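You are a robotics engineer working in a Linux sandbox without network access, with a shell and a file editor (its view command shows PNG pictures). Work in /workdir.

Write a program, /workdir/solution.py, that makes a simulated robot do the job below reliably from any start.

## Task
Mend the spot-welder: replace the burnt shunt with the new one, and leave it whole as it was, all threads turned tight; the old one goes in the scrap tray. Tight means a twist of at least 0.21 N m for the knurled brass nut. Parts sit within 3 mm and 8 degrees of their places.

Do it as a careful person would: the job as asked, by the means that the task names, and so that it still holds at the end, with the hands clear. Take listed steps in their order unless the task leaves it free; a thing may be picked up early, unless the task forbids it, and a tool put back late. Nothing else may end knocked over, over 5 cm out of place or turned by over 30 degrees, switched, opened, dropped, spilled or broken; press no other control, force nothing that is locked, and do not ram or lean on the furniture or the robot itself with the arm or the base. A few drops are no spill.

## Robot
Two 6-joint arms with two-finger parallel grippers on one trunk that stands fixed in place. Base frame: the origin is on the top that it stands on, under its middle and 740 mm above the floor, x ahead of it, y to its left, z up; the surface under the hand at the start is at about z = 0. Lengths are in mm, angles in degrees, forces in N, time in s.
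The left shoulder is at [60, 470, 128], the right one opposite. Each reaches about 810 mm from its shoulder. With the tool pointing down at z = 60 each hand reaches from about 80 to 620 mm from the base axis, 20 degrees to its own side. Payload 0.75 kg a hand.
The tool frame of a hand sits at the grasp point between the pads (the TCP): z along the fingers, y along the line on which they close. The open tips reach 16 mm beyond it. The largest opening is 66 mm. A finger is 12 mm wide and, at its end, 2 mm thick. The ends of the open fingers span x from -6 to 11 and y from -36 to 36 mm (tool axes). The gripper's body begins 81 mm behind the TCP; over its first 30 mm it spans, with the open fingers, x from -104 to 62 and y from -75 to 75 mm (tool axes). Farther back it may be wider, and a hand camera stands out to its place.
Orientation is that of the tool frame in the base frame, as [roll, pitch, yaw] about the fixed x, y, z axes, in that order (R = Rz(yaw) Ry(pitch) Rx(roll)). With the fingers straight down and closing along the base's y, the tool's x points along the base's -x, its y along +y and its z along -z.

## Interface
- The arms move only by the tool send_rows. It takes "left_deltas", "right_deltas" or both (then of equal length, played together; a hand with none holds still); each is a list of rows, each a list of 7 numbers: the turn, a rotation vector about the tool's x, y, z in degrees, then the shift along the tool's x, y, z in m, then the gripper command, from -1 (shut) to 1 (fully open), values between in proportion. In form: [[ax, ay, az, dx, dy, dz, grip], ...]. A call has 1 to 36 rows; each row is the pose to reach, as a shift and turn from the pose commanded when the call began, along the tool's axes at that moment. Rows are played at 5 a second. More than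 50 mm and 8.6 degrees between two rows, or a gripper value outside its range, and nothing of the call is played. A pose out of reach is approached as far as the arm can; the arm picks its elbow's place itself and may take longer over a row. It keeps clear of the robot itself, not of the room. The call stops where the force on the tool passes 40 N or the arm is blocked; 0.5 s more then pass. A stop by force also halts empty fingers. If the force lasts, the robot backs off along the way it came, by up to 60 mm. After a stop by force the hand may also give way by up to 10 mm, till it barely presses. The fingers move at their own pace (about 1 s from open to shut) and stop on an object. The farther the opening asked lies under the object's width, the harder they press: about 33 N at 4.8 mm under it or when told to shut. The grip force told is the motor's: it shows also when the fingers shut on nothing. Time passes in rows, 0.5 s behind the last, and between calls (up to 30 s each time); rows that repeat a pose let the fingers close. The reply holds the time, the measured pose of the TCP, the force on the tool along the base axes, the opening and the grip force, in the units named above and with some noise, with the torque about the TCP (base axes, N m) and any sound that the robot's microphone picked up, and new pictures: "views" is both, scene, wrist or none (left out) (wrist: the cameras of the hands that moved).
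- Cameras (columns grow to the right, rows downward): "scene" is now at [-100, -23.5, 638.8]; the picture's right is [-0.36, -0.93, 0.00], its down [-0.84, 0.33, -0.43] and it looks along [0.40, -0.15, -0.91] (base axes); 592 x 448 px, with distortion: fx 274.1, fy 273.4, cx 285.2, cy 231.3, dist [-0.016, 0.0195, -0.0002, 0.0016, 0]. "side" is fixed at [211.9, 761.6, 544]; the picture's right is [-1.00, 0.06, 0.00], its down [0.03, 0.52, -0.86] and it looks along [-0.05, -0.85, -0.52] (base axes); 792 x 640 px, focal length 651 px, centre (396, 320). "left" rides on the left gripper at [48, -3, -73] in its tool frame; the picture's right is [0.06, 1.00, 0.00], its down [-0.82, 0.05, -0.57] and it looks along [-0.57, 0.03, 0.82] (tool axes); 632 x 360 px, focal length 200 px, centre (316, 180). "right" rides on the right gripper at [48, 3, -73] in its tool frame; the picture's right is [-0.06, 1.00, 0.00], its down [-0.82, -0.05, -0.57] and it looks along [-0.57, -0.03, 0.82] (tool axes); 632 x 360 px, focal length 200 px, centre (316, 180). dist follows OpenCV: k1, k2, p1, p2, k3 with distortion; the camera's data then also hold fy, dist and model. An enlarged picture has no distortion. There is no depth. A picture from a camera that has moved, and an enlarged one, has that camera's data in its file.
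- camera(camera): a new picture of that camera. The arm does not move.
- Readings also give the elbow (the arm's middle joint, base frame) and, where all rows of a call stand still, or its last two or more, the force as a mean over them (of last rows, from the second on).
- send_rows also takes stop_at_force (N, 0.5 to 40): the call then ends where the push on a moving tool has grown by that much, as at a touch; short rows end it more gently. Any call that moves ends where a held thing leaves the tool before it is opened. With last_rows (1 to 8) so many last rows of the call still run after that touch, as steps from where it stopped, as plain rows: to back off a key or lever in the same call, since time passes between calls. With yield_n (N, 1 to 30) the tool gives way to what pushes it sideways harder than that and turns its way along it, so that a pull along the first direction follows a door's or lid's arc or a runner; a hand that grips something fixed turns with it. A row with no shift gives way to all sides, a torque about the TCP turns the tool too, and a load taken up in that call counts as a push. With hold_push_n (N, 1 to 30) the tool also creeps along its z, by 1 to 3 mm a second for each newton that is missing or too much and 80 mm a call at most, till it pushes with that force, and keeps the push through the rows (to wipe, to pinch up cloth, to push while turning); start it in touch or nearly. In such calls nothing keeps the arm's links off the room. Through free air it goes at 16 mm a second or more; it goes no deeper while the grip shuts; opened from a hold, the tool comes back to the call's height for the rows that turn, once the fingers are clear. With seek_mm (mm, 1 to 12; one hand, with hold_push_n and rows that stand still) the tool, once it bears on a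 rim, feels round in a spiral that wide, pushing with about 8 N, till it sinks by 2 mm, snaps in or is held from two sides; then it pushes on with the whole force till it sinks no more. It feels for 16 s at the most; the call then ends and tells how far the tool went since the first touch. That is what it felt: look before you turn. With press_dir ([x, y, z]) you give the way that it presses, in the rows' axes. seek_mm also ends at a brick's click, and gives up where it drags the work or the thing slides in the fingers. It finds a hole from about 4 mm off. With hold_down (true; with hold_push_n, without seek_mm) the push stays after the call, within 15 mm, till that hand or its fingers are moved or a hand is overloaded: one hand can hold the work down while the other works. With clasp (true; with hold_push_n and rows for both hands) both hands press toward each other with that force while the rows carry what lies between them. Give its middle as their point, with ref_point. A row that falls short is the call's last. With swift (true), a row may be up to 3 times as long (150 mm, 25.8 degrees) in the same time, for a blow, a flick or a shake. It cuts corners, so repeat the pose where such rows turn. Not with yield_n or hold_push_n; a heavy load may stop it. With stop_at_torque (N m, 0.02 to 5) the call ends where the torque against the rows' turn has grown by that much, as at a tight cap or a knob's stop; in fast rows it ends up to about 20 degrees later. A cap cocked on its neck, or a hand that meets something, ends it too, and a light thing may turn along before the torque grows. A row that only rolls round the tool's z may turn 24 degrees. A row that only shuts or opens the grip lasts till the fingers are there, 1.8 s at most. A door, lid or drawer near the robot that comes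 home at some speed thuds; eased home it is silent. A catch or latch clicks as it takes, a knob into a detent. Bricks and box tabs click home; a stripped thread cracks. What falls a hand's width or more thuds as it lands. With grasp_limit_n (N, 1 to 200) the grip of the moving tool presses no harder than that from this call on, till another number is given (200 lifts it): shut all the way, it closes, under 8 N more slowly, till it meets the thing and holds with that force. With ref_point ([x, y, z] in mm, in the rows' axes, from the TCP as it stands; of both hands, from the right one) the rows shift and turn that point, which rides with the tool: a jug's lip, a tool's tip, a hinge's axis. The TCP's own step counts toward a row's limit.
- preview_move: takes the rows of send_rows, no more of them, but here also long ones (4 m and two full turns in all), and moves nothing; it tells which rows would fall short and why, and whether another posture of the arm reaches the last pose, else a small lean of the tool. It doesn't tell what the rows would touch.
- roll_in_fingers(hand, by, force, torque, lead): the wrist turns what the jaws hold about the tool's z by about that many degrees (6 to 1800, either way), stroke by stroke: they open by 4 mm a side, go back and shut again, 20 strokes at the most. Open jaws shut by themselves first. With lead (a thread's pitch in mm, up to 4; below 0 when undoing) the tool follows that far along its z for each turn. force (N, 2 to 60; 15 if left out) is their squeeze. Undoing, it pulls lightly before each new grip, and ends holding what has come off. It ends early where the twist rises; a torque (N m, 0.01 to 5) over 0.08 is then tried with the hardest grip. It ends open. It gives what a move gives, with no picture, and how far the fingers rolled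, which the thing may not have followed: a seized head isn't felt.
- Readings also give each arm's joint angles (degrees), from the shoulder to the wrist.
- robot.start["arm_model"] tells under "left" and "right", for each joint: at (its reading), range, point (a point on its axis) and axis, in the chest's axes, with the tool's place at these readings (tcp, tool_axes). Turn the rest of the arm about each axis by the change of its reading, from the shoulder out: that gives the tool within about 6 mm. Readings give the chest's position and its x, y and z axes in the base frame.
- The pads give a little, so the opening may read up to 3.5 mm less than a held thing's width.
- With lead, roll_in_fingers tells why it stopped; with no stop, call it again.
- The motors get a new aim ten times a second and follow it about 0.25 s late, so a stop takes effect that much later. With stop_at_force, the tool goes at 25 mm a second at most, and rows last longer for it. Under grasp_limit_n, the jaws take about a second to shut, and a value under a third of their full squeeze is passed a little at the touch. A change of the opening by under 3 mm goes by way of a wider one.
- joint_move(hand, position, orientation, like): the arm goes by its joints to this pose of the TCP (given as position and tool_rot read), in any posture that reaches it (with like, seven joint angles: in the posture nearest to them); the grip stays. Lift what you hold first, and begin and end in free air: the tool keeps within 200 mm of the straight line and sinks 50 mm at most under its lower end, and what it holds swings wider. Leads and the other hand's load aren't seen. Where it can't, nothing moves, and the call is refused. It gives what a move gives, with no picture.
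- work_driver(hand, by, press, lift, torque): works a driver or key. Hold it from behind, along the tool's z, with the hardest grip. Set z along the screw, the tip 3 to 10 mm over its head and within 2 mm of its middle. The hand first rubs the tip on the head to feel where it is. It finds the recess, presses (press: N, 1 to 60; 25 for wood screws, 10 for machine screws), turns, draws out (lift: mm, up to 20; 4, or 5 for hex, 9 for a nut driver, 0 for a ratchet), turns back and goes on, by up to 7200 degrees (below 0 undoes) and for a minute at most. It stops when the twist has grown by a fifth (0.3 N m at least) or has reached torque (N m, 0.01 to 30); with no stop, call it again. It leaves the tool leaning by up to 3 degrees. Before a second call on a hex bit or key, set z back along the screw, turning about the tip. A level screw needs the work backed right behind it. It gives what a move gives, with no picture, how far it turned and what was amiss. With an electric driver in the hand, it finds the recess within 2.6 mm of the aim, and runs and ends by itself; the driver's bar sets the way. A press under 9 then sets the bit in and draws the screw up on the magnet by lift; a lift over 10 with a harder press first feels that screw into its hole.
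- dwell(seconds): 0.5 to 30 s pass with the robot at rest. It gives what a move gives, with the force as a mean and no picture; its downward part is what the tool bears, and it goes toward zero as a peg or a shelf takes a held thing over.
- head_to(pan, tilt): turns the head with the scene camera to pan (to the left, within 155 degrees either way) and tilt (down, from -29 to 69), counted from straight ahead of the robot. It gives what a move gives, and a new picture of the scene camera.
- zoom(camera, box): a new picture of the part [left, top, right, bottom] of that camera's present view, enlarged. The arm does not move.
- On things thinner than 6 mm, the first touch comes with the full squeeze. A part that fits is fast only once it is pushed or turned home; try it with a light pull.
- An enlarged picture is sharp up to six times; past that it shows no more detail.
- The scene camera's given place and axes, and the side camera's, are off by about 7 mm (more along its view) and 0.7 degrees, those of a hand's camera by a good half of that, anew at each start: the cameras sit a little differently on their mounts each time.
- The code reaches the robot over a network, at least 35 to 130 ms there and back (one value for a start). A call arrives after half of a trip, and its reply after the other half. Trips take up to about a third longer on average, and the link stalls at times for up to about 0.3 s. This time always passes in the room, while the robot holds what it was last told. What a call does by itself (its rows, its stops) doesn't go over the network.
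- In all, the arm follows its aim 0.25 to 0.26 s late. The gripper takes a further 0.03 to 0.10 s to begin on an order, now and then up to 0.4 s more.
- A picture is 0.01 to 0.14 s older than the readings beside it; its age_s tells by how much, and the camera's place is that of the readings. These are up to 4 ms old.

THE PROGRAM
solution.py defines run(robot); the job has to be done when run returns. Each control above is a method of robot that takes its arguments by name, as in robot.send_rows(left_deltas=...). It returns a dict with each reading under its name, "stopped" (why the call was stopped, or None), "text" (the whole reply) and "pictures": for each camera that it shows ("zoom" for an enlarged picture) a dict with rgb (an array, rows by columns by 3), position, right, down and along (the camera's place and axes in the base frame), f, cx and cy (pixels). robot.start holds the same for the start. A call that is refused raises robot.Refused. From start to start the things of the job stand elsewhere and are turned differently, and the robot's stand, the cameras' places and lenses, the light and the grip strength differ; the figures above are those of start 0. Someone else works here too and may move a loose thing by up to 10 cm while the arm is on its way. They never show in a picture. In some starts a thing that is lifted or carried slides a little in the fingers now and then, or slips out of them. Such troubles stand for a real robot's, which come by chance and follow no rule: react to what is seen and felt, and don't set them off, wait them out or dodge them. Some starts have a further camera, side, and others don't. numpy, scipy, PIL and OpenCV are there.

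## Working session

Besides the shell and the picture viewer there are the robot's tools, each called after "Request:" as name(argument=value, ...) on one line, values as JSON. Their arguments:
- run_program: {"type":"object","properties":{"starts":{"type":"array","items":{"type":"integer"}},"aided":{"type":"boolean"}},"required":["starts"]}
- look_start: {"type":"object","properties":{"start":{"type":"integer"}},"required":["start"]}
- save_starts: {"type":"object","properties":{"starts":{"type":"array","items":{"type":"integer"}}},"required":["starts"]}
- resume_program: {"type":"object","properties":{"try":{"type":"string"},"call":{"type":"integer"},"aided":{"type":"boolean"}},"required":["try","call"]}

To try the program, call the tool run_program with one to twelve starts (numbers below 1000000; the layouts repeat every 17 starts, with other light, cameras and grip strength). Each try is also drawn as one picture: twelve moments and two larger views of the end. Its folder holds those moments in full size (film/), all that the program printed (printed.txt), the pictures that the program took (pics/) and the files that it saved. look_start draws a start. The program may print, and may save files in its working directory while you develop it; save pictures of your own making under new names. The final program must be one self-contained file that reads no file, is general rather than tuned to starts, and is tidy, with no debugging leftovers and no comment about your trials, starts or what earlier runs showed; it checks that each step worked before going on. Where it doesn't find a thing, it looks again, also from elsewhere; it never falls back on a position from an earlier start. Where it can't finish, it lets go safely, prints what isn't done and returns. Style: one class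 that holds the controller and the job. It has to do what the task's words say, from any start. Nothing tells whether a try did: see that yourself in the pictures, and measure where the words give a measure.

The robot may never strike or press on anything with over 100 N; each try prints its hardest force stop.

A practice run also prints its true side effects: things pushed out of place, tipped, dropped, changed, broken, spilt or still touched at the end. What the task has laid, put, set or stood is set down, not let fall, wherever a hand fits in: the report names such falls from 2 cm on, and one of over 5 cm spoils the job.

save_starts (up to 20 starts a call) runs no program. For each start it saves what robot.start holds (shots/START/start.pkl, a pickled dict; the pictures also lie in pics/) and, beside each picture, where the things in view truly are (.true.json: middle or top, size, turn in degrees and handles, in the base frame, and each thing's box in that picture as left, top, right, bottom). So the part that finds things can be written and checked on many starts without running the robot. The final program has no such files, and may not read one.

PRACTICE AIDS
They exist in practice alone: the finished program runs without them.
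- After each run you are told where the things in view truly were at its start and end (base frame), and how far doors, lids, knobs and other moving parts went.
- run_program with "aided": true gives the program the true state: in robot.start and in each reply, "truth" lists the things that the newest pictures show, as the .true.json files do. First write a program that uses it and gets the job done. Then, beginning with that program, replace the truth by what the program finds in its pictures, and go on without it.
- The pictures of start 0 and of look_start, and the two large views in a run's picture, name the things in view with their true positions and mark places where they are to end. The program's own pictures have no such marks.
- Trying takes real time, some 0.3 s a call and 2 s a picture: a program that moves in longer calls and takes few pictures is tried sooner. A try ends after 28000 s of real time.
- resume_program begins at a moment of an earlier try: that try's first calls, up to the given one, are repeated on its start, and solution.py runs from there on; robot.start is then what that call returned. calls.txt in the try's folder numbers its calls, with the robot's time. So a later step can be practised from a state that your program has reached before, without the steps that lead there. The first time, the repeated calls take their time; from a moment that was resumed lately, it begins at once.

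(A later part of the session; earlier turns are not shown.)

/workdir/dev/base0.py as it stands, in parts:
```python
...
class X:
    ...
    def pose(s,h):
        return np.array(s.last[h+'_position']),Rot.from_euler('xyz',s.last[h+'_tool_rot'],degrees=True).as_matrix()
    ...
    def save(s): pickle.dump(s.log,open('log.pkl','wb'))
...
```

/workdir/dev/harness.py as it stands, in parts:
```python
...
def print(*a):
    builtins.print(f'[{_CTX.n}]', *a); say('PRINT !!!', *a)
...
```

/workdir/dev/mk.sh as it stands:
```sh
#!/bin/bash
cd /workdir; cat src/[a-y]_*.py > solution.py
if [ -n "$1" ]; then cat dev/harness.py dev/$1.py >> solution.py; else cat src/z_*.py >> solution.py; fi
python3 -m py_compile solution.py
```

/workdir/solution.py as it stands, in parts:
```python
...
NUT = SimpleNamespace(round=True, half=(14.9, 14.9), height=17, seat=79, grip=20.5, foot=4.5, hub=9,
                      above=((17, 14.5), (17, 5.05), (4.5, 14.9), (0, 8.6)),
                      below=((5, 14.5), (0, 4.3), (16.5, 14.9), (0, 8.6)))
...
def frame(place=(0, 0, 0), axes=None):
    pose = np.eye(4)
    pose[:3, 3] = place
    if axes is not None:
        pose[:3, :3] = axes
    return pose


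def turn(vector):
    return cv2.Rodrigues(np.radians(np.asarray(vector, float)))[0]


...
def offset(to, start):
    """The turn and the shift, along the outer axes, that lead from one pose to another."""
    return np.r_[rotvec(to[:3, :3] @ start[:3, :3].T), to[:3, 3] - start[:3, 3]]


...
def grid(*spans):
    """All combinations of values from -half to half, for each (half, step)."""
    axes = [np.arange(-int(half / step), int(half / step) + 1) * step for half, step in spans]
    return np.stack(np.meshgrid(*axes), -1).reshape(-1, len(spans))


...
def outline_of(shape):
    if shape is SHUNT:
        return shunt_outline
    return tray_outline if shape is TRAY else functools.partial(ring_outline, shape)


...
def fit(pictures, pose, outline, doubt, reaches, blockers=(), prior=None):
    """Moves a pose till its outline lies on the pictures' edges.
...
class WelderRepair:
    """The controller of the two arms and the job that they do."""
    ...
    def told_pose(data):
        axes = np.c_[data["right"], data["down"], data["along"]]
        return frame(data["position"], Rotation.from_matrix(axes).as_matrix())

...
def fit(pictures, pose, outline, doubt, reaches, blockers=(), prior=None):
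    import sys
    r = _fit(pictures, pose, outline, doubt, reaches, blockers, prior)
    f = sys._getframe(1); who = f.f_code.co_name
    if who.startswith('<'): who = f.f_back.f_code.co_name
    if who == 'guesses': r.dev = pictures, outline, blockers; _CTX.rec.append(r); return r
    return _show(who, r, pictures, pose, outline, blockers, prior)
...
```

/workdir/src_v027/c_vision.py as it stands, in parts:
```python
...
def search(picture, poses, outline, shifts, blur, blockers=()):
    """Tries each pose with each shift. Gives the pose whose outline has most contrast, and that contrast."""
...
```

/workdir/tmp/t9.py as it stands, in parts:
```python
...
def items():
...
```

```bash
cd /workdir && dev/mk.sh && md5sum solution.py && grep -n -E "look_at|look_on_stud|screw_down|tighten|grasp_for|>>>" runs/029_start2019/out.txt | cut -c1-200 | tail -48
```

```text
fa266651f9624186c4684cce38c43ef3  solution.py
798:[473] >>> see_through screw_on right nut
801:[476] === grasp_for right nut  [-117.21 -148.96 0.25] -0.3 tilt 0 proper True w 29.8 open 44.8 cost -10 slant 0 left 0 q [ 74.26 8.28 122.93 -1.6 50.52 32.21] 0.4s
808:[482] fit 178 look_at share 0.85 105 moved [ 0.19 0.04 0. 0.03 -0.22 0.53] sd [0.51 0.58 3. 0.2 0.16 0.38]
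809:[482] === look_at right right nut True [-118.01 -148.37 0.78] 44.7 tilt 0
812:[485] fit 179 look_at share 0.80 100 moved [ 0.27 -0.07 -0.01 0.33 0.62 -0.89] sd [0.4 0.42 3. 0.15 0.13 0.2 ]
813:[485] === look_at right right nut True [-117.67 -148.54 -0.11] 44.7 tilt 0
866:[518] fit 194 look_on_stud share 0.78 97 moved [ 0.03 -0.08 -0. 0.08 -0.35 7.42] sd [0.25 0.22 0.3 0.11 0.07 0.19]
867:[518] === look_on_stud right nut True [ 0.08 -65.35 86.42] -0.3 tilt 0
873:[523] R urge<screw_down {'stop_at_torque': 0.25} t 866.0 [ -0.4 -65.8 105.4] z [-0.1 -0.1] F [1.0, 0.9, 3.9] Tz 0.13 w 28.3 32.1 q6 161.7 
881:[530] R urge<screw_down {'stop_at_torque': 0.25} t 879.5 [ -0.4 -64.2 105.8] z [0.3 0.6] F [1.1, 2.1, 1.2] Tz 0.1 w 28.3 32.0 q6 161.6 
891:[539] R urge<screw_down {'stop_at_torque': 0.25} t 895.3 [ -0.4 -65.8 101.6] z [0.1 0.2] F [0.7, 2.0, -0.9] Tz 0.07 w 29.0 32.2 q6 161.8 
899:[546] R urge<screw_down {'stop_at_torque': 0.25} t 908.8 [ -0.3 -65.1 104. ] z [0.1 0.4] F [0.2, 1.0, 1.4] Tz 0.09 w 29.0 32.0 q6 162.2 
907:[553] R urge<screw_down {'stop_at_torque': 0.25} t 922.6 [ -0.4 -65.5 101.8] z [0.1 0.4] F [0.8, 2.3, 8.3] Tz 0.09 w 28.8 32.2 q6 162.1 
916:[561] R urge<screw_down {'stop_at_torque': 0.25} t 942.7 [ -1.3 -67.5 101.9] z [-0.4 -0.4] F [-3.5, -5.4, 2.8] Tz 0.12 w 28.1 32.1 q6 0.9 
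918:[562] R urge<screw_down {'stop_at_torque': 0.25} t 950.5 [ -0.1 -63.7 101. ] z [0.1 0.2] F [-2.7, -5.7, -0.1] Tz 0.08 w 28.1 32.2 q6 162.6 
926:[568] R urge<screw_down {'stop_at_torque': 0.25} t 967.6 [ -0.4 -66.4 100.1] z [ 0. -0.1] F [0.0, -1.8, -0.4] Tz -0.22 w 28.3 31.5 q6 -15.5 stopped in row 33 (right hand): the torque grew by the a
927:[568] === screw_down right nut 0.09 [ 0. -65. 79.67] -133.5 tilt 0
928:[569] R urge<tighten  t 968.5 [ -0.4 -66.5 100.1] z [ 0. -0.1] F [1.6, 1.6, 2.8] Tz 0.31 w 28.3 31.7 q6 -15.6 
929:[570] R urge<tighten  t 969.3 [ -0.4 -66.5 100.1] z [-0. -0.1] F [2.6, 1.2, 2.6] Tz 0.52 w 28.3 32.4 q6 -14.8 
930:[571] R urge<tighten  t 970.1 [ -0.4 -66.5 100.1] z [ 0. -0.1] F [2.4, 3.7, 0.9] Tz 0.61 w 28.3 31.8 q6 -13.2 
931:[571] === tighten right nut 0.38999999999999996 [ 0. -65. 79.67] -133.5 tilt 0
944:[582] fit 199 look_on_stud share 0.75 94 moved [ 0.09 -0.02 -0. -0.15 -0.22 1.14] sd [0.25 0.24 0.3 0.12 0.07 0.21]
945:[582] === look_on_stud right nut True [ -0.14 -65.22 80.14] -0.3 tilt 0
947:[582] >>> see_through screw_on left nut
950:[585] === grasp_for left nut  [-120.67 149.84 0.19] -0.4 tilt 0 proper True w 29.8 open 44.8 cost -10 slant 0 left 0 q [ 76.33 10.42 119.89 -1.61 49.6 30.4 ] 0.5s
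957:[591] fit 202 look_at share 0.73 90 moved [-0.11 -0.12 -0. -0.38 -0.02 0.44] sd [0.54 0.62 3. 0.22 0.18 0.44]
958:[591] === look_at left left nut True [-121.87 149.81 0.63] -45.4 tilt 0
961:[594] fit 203 look_at share 0.70 88 moved [ 0.15 -0.17 0. 0.21 -0.65 -0.47] sd [0.42 0.42 3. 0.16 0.17 0.25]
962:[594] === look_at left left nut True [-121.66 149.96 0.15] -45.4 tilt 0
1012:[625] fit 218 look_on_stud share 0.79 100 moved [ 0.02 -0.15 -0. -0.27 0.18 7.55] sd [0.25 0.24 0.3 0.12 0.07 0.21]
1013:[625] === look_on_stud left nut True [-0.27 65.18 86.55] -0.3 tilt 0
1020:[631] L urge<screw_down {'stop_at_torque': 0.25} t 1067.0 [ -0.4 65.5 106.4] z [0. 0.1] F [0.3, -2.5, 5.7] Tz 0.06 w 29.0 32.3 q6 -161.6 
1027:[637] L urge<screw_down {'stop_at_torque': 0.25} t 1079.7 [ -0.8 66.3 105. ] z [-0.1 0.2] F [-0.2, -1.2, 3.4] Tz 0.08 w 29.0 32.7 q6 -161.7 
1036:[645] L urge<screw_down {'stop_at_torque': 0.25} t 1094.4 [ 0.2 64.6 103.9] z [ 0.2 -0.5] F [-0.7, 1.5, 0.4] Tz 0.06 w 28.6 31.7 q6 -161.8 
1044:[652] L urge<screw_down {'stop_at_torque': 0.25} t 1108.1 [ -0.1 65.6 103. ] z [ 0.2 -0.3] F [-0.8, 1.1, 2.7] Tz 0.08 w 28.1 31.4 q6 -161.7 
1051:[658] L urge<screw_down {'stop_at_torque': 0.25} t 1121.5 [ -0.6 66.1 101.1] z [ 0.1 -0.3] F [-1.5, 2.7, -0.2] Tz 0.08 w 28.8 32.0 q6 -161.9 
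1058:[664] L urge<screw_down {'stop_at_torque': 0.25} t 1137.7 [ -0.4 65.7 100.2] z [ 0.2 -0.5] F [2.2, -3.4, 2.8] Tz 0.1 w 29.0 31.8 q6 -0.2 
1060:[665] L urge<screw_down {'stop_at_torque': 0.25} t 1145.5 [-0.7 65.9 99.7] z [ 0.3 -0.5] F [0.1, -0.1, 3.3] Tz 0.19 w 29.0 31.9 q6 -161.9 
1068:[671] L urge<screw_down {'stop_at_torque': 0.25} t 1156.9 [-0.4 66.1 99.3] z [ 0.5 -0.4] F [1.6, -1.0, 0.2] Tz -0.38 w 28.1 32.0 q6 138.4 stopped in row 6 (left hand): the torque grew by the amou
1069:[671] === screw_down left nut 0.08 [ 0. 65. 79.8] 97.6 tilt 0
1070:[672] L urge<tighten  t 1157.7 [-0.4 66.1 99.3] z [ 0.5 -0.4] F [-1.5, 3.0, -0.7] Tz 0.12 w 28.1 32.4 q6 138.5 
1071:[673] L urge<tighten  t 1158.5 [-0.4 66.1 99.3] z [ 0.5 -0.4] F [-1.3, 2.9, -0.4] Tz 0.35 w 28.1 31.9 q6 137.5 
1073:[674] L urge<tighten  t 1159.3 [-0.3 66.1 99.3] z [ 0.5 -0.3] F [-1.8, 2.6, -0.8] Tz 0.45 w 28.1 32.2 q6 136.0 
1074:[675] L urge<tighten  t 1160.1 [-0.3 66.1 99.3] z [ 0.5 -0.4] F [-1.4, 2.1, 0.2] Tz 0.42 w 28.1 31.7 q6 134.9 
1076:[676] L urge<tighten  t 1160.8 [-0.3 66.1 99.3] z [ 0.5 -0.4] F [-1.9, 3.2, 1.0] Tz 0.49 w 28.1 32.1 q6 133.3 
1077:[676] === tighten left nut 0.3733333333333333 [ 0. 65. 79.8] 97.6 tilt 0
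1090:[688] fit 223 look_on_stud share 0.63 79 moved [-0.02 -0.14 0. -1.26 0.05 2.76] sd [0.25 0.26 0.3 0.16 0.07 0.26]
1091:[688] === look_on_stud left nut True [-1.26 65.05 81.76] -0.3 tilt 0
```

```bash
cd /workdir && python3 - <<'E'
L=[l.split() for l in open('runs/028_start2019/calls.txt')]
prev=0
out=[]
for l in L:
    n,t,c=int(l[0]),float(l[1]),l[3]
    if 750<=n<=835 or 945<=n<=1031:
        out.append(f"{n}:{'Z' if c=='zoom' else round(t-prev,1)}")
    if n==835: out.append('\n\n')
    prev=t
print(' '.join(out))
E
```

```text
750:3.0 751:0.8 752:2.2 753:2.4 754:7.8 755:3.0 756:0.8 757:1.1 758:Z 759:1.7 760:Z 761:Z 762:Z 763:1.8 764:1.4 765:1.0 766:0.8 767:1.4 768:4.2 769:0.7 770:2.2 771:4.0 772:0.8 773:1.4 774:4.2 775:0.7 776:1.4 777:4.0 778:1.0 779:0.8 780:1.3 781:4.2 782:0.8 783:1.4 784:4.0 785:1.0 786:1.0 787:1.0 788:1.0 789:1.0 790:0.8 791:1.5 792:4.3 793:0.8 794:1.4 795:4.0 796:0.8 797:1.7 798:4.2 799:0.7 800:2.3 801:3.9 802:0.8 803:1.4 804:7.8 805:7.8 806:0.8 807:1.3 808:4.0 809:1.0 810:1.0 811:1.0 812:0.7 813:1.6 814:2.9 815:0.8 816:0.7 817:0.8 818:0.8 819:1.8 820:2.6 821:4.0 822:0.8 823:1.2 824:Z 825:1.9 826:Z 827:Z 828:Z 829:1.7 830:0.9 831:0.8 832:1.2 833:Z 834:1.7 835:1.0 

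 945:1.4 946:1.4 947:3.1 948:0.8 949:1.3 950:2.2 951:7.9 952:2.9 953:0.8 954:1.6 955:Z 956:1.7 957:Z 958:Z 959:Z 960:1.7 961:1.3 962:0.8 963:1.4 964:4.2 965:0.8 966:1.3 967:4.0 968:1.0 969:0.8 970:1.4 971:4.1 972:0.8 973:1.4 974:4.0 975:1.0 976:1.5 977:4.2 978:0.8 979:1.4 980:3.9 981:0.8 982:1.4 983:4.2 984:0.8 985:1.3 986:4.0 987:0.8 988:1.4 989:4.2 990:0.8 991:1.3 992:4.0 993:0.8 994:1.4 995:4.2 996:0.7 997:1.4 998:4.0 999:1.0 1000:0.8 1001:1.4 1002:1.7 1003:0.7 1004:0.8 1005:1.0 1006:0.8 1007:0.7 1008:0.8 1009:0.8 1010:0.8 1011:0.7 1012:0.8 1013:0.8 1014:0.8 1015:0.7 1016:0.8 1017:1.0 1018:0.8 1019:2.2 1020:2.4 1021:3.6 1022:0.8 1023:1.2 1024:Z 1025:1.7 1026:1.0 1027:Z 1028:Z 1029:Z 1030:1.9 1031:7.0
```

```bash
cd /workdir && sed -n 1077,1092p runs/029_start2019/out.txt | cut -c1-190; python3 - <<'E'
import glob,re,numpy as np
R=[]
for f in sorted(glob.glob('runs/0[12]*/out.txt')):
    L=open(f).read().split('\n'); after=False; last=None
    for l in L:
        if '=== tighten' in l: after=True
        m=re.search(r'fit \d+ look_on_stud share ([\d.]+) \d+ moved \[(.*?)\]',l)
        if m: last=(float(m[1]),*map(float,m[2].split()[3:]))
        if after and 'look_on_stud' in l and 'nut' in l and last:
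            R.append((f[5:-8],'left' in l,last)); after=False
a=np.array([r[2] for r in R]); print(len(a)); print(np.percentile(a,[0,5,25,50,75,95,100],axis=0).round(2))
for r in sorted(R,key=lambda r:-r[2][3])[:8]: print(r)
from PIL import Image
fs=sorted(glob.glob('runs/029_start2019/fit22[23]_*'))+sorted(glob.glob('runs/029_start2019/fit199_*'))
print(fs)
im=Image.new('RGB',(1264,720))
for k,f in enumerate(fs[:4]): im.paste(Image.open(f),((k%2)*632,(k//2)*360))
im.save('tmp/m.png')
E
```

```text
[676] === tighten left nut 0.3733333333333333 [ 0. 65. 79.8] 97.6 tilt 0
[677] L relax<set_grip  t 1161.6 [-0.3 66.1 99.3] z [ 0.5 -0.4] F [1.1, -1.0, 0.3] Tz -0.3 w 28.1 32.5 q6 133.4 
[678] L set_grip<let_go  t 1163.0 [-0.5 66. 99.3] z [ 0.4 -0.4] F [1.8, -0.8, -1.4] Tz -0.12 w 40.1 0.0 q6 134.0 
[679] L glide<travel  t 1165.6 [ -0.5 65.7 149.7] z [ 0.3 -0.1] F [0.1, 0.7, -3.0] Tz -0.07 w 40.1 0.0 q6 134.7 
[680] L swing<travel  t 1169.4 [ -1.9 65.7 149.1] z [-0.1 -0.3] F [-0.2, -0.1, -0.9] Tz 0.06 w 40.1 0.0 q6 64.7 
[681] L relax<set_grip  t 1170.2 [ -1.9 65. 149.1] z [-0.1 -0.5] F [1.2, -1.1, 0.3] Tz -0.11 w 40.1 0.1 q6 65.2 
[682] L set_grip<nut_height  t 1171.4 [ -2. 65.2 149.1] z [-0.1 -0.4] F [-0.3, 0.3, -0.1] Tz -0.06 w 42.0 0.0 q6 65.4 
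[683] fit 219 sight share 0.81 249 moved [-0.05 0.03 0. -0. -0.13 -0.12] sd [0.09 0.12 0.04 0.09 0.21 0.24]
[683] fit 220 sight share 0.81 250 moved [-0.01 0.01 -0. 0. -0.04 -0.05] sd [0.09 0.13 0.04 0.1 0.23 0.28]
[684] L glide<settle  t 1173.2 [ 0.3 65.7 125. ] z [0.2 0.2] F [0.7, -1.1, 2.5] Tz 0.11 w 42.0 0.2 q6 65.0 
[685] L glide<settle  t 1174.2 [ -1.3 64.8 126.9] z [-0.1 -0.3] F [1.8, -6.2, -1.1] Tz 0.06 w 42.0 0.0 q6 63.4 
[687] fit 221 sight share 0.80 227 moved [-0.18 0.01 -0.02 0.48 -0.08 -0.19] sd [0.1 0.11 0.04 0.09 0.22 0.23]
[687] fit 222 sight share 0.78 287 moved [ 0.04 -0.02 0.01 -0.01 -0.07 -0.06] sd [0.11 0.1 0.04 0.08 0.13 0.21]
[688] fit 223 look_on_stud share 0.63 79 moved [-0.02 -0.14 0. -1.26 0.05 2.76] sd [0.25 0.26 0.3 0.16 0.07 0.26]
[688] === look_on_stud left nut True [-1.26 65.05 81.76] -0.3 tilt 0
[688] === see_through screw_on left nut None [-1.26 65.05 81.76] -0.3 tilt 0
53
[[ 0.58 -1.56 -0.65 -0.01]
 [ 0.6  -1.25 -0.39  0.11]
 [ 0.65 -0.33 -0.19  0.36]
 [ 0.72 -0.09 -0.04  0.61]
 [ 0.79  0.01  0.05  1.09]
 [ 0.87  0.22  0.14  2.95]
 [ 0.9   0.37  0.34  3.32]]
('025_start133', True, (0.59, -1.25, 0.04, 3.32))
('022_start102', True, (0.68, -1.46, -0.0, 3.2))
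('025_start134', True, (0.64, -1.22, -0.04, 3.03))
('018_start109', True, (0.7, -1.56, -0.19, 2.9))
('029_start2019', True, (0.63, -1.26, 0.05, 2.76))
('018_start114', True, (0.66, -1.17, 0.15, 2.74))
('025_start118', True, (0.67, -1.21, -0.02, 2.61))
('025_start135', False, (0.66, -0.88, -0.16, 2.23))
['runs/029_start2019/fit222_0_n687_sight.jpg', 'runs/029_start2019/fit222_1_n687_sight.jpg', 'runs/029_start2019/fit223_0_n688_look_on_stud.jpg', 'runs/029_start2019/fit199_0_n582_look_on_stud.jpg']
```

View /workdir/tmp/m.png

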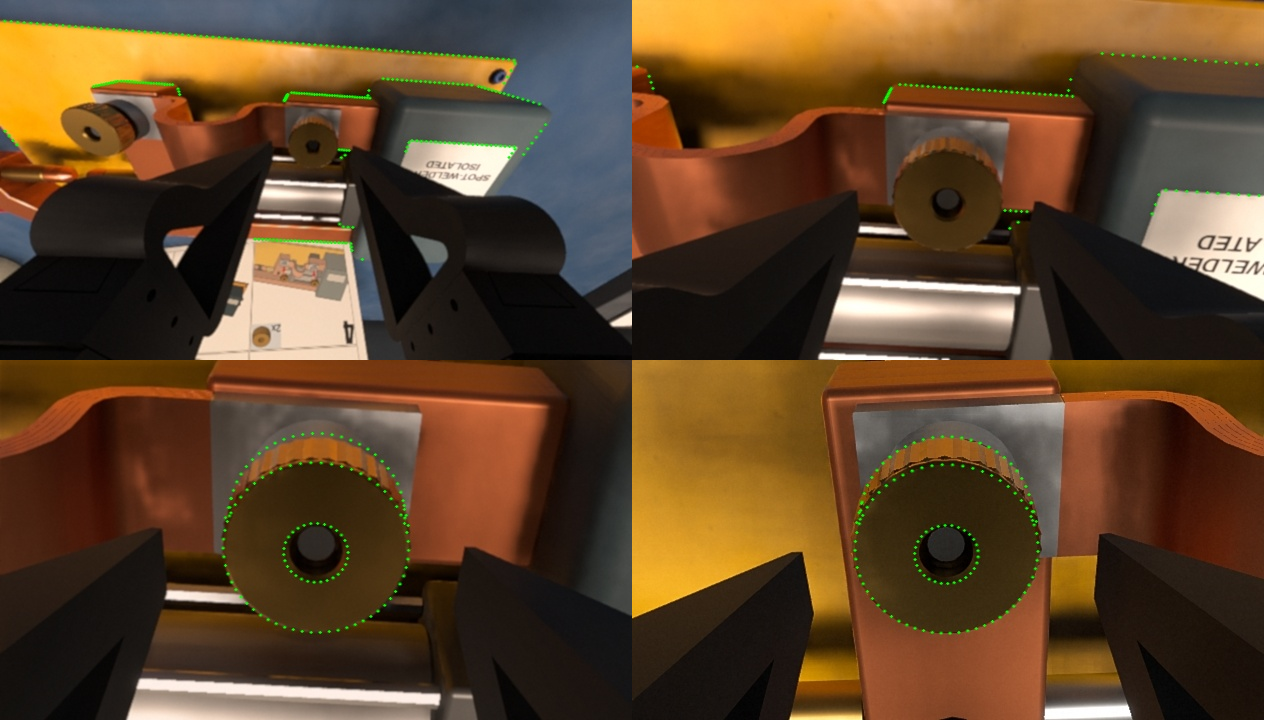

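```bash
cd /workdir && cat > tmp/u1.py <<'E'
import glob,re,json,sys,numpy as np,cv2
sys.path.insert(0,'.')
from solution import *
np.set_printoptions(precision=2,suppress=True,linewidth=200)
R={'first':[],'end':[],'started':[]}
for f in sorted(glob.glob('runs/0[12]*/out.txt')):
    after=False; last=None; step=''; k=0
    for l in open(f):
        if '>>> see_through' in l: step=l; k=0
        if '=== tighten' in l: after=True
        m=re.search(r'fit \d+ look_on_stud share ([\d.]+) \d+ moved \[(.*?)\]',l)
        if m: last=(float(m[1]),*map(float,m[2].split()[3:]))
        if '=== look_on_stud' in l and 'nut' in l and last:
            key='end' if after else ('first' if 'lay_aside' in step else 'started') if k==0 else None
            if key: R[key].append((last[3],last[3]+2.25*last[1]))
            after=False; k+=1
for k,v in R.items(): print(k,len(v),'\n',np.percentile(v,[0,5,50,95,100],axis=0).T)
def load(i):
    d=json.load(open(f'runs/028_start2019/pics/{i:03d}_zoom.json'))
    im=cv2.imread(f'runs/028_start2019/pics/{i:03d}_zoom.png')[...,::-1]
    return SimpleNamespace(image=np.ascontiguousarray(im,np.float32),pose=WelderRepair.told_pose(d),focal=d['f'],centre=np.array([d['cx'],d['cy']])-.5,clear=np.ones(im.shape[:2],np.uint8)),d
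for i in (652,671,688,776,984):
    p,d=load(i); print(i,d['position'],d['along'],d['right'],d['f'])
    ray=p.pose[:3,:3]@np.r_[(np.array([316,180])-p.centre)/p.focal,1]
    depth=2*(20+14.9+12)*p.focal/360
    mid=p.pose[:3,3]+ray*depth
    for name,rot in (('flat',(0,0,0)),('flip',(180,0,0)),('x8',(8,0,0)),('y8',(0,8,0)),('y-8',(0,-8,0))):
        place=frame(mid,turn(rot))@frame((0,0,-8.5))
        o=outline_of(NUT)
        g,s=search(p,[place],o,grid((20,.8),(20,.8),(12,6)),4)
        f=fit([p],g,o,[1,1,3,4,4,4],(8,5,3,3))
        print('   ',name,'%.2f'%s,offset(g,place)[3:],'share %.2f'%f.share,f.count,offset(f.pose,place))
E
python3 tmp/u1.py
```

```text
first 90 
 [[-0.16  0.09  0.53  1.97  2.72]
 [-0.46 -0.15  0.33  0.97  3.14]]
end 53 
 [[-0.01  0.11  0.61  2.95  3.32]
 [-0.67 -0.45  0.34  1.35  1.71]]
started 66 
 [[-4.19  0.37  7.56  9.61  9.87]
 [-5.18  0.13  7.08  8.12  8.39]]
652 [114.5, 170.3, 152.1] [0.4444, -0.3907, -0.8061] [0.6894, 0.7239, 0.0291] 589.9
    flat 0.73 [-0.8  0.8  0. ] share 0.73 90 [ 0.05 -0.57 -0.   -0.39  0.59  0.1 ]
    flip 0.57 [-0.8  1.6  6. ] share 0.46 70 [-0.66 -0.14 -0.   -1.04  1.43  6.92]
    x8 0.67 [-2.4  3.2  6. ] share 0.60 76 [-0.96  0.23  0.29 -1.57  2.36  3.66]
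    y8 0.68 [-3.2  2.4  6. ] share 0.48 61 [ 0.02 -0.8  -0.02 -3.04  2.34  6.27]
    y-8 0.75 [0.8 0.8 0. ] share 0.71 87 [ 0.42  0.77  0.54  0.51  0.54 -0.56]
671 [97.4, 66.9, 151.4] [0.5843, -0.1044, -0.8048] [0.2019, 0.9792, 0.0195] 597.9
    flat 0.69 [-0.8  0.   0. ] share 0.55 68 [ 0.37 -0.13 -0.   -1.19 -0.    2.01]
    flip 0.56 [-1.6  0.   6. ] share 0.39 60 [ 0.22 -0.25  0.   -2.76  0.2   9.9 ]
    x8 0.66 [-0.8  0.8  0. ] share 0.51 64 [-0.4  -0.08 -0.1  -1.36  0.36  2.54]
    y8 0.64 [-4.  0.  6.] share 0.46 59 [ 0.01 -0.56 -0.02 -3.56  0.24  5.84]
    y-8 0.71 [0.8 0.  0. ] share 0.43 52 [ 0.17  0.27  0.21  1.   -0.3  -1.26]
688 [115.2, 90.4, 157.5] [0.0307, -0.0474, -0.9984] [-0.6785, -0.7345, 0.0141] 615.9
    flat 0.84 [-2.4 -1.6  0. ] share 0.85 105 [-0.37 -0.61  0.   -2.98 -0.77  1.74]
    flip 0.66 [-3.2 -0.8  6. ] share 0.52 79 [-0.11 -0.38 -0.   -3.27 -0.57  7.07]
    x8 0.80 [-4.   1.6  6. ] share 0.70 88 [-0.74  0.08  0.12 -3.62  0.69  3.76]
    y8 0.81 [-4.8  0.   6. ] share 0.65 81 [-0.02 -0.97  0.03 -4.23 -0.42  2.84]
    y-8 0.89 [-1.6 -1.6  0. ] share 0.86 102 [-0.26  0.73 -0.33 -2.05 -1.04  0.44]
776 [107.6, 163.6, 157.9] [0.4854, -0.3321, -0.8088] [0.5788, 0.8154, 0.0126] 610.4
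    flat 0.71 [-0.8  0.   0. ] share 0.67 83 [ 0.11 -0.37 -0.   -1.11  0.2   1.64]
    flip 0.57 [-1.6  0.8  6. ] share 0.42 64 [-0.6  -0.44  0.   -2.    0.95  8.69]
    x8 0.66 [-2.4  2.4  6. ] share 0.54 67 [-0.68  0.01  0.01 -1.85  1.54  4.06]
    y8 0.66 [-3.2  0.8  6. ] share 0.50 63 [-0.09 -0.66  0.12 -2.38  0.71  4.11]
    y-8 0.73 [0. 0. 0.] share 0.61 74 [ 0.02  0.45  0.03 -0.28  0.    0.74]
984 [109.6, 164.8, 155.1] [0.4934, -0.3228, -0.8076] [0.5751, 0.8177, 0.0245] 601.6
    flat 0.72 [-0.8  0.   0. ] share 0.72 89 [-0.12 -0.61 -0.   -0.88  0.06  0.8 ]
    flip 0.57 [-1.6  0.8  6. ] share 0.42 65 [-0.42 -0.24 -0.   -2.06  1.1   8.67]
    x8 0.67 [-2.4  2.4  6. ] share 0.57 73 [-0.81 -0.01 -0.01 -1.89  1.61  3.79]
    y8 0.65 [-4.   1.6  6. ] share 0.54 68 [ 0.16 -0.81 -0.2  -3.74  1.54  6.95]
    y-8 0.74 [0. 0. 0.] share 0.62 75 [ 0.26  0.46  0.33 -0.34  0.39  1.29]
```

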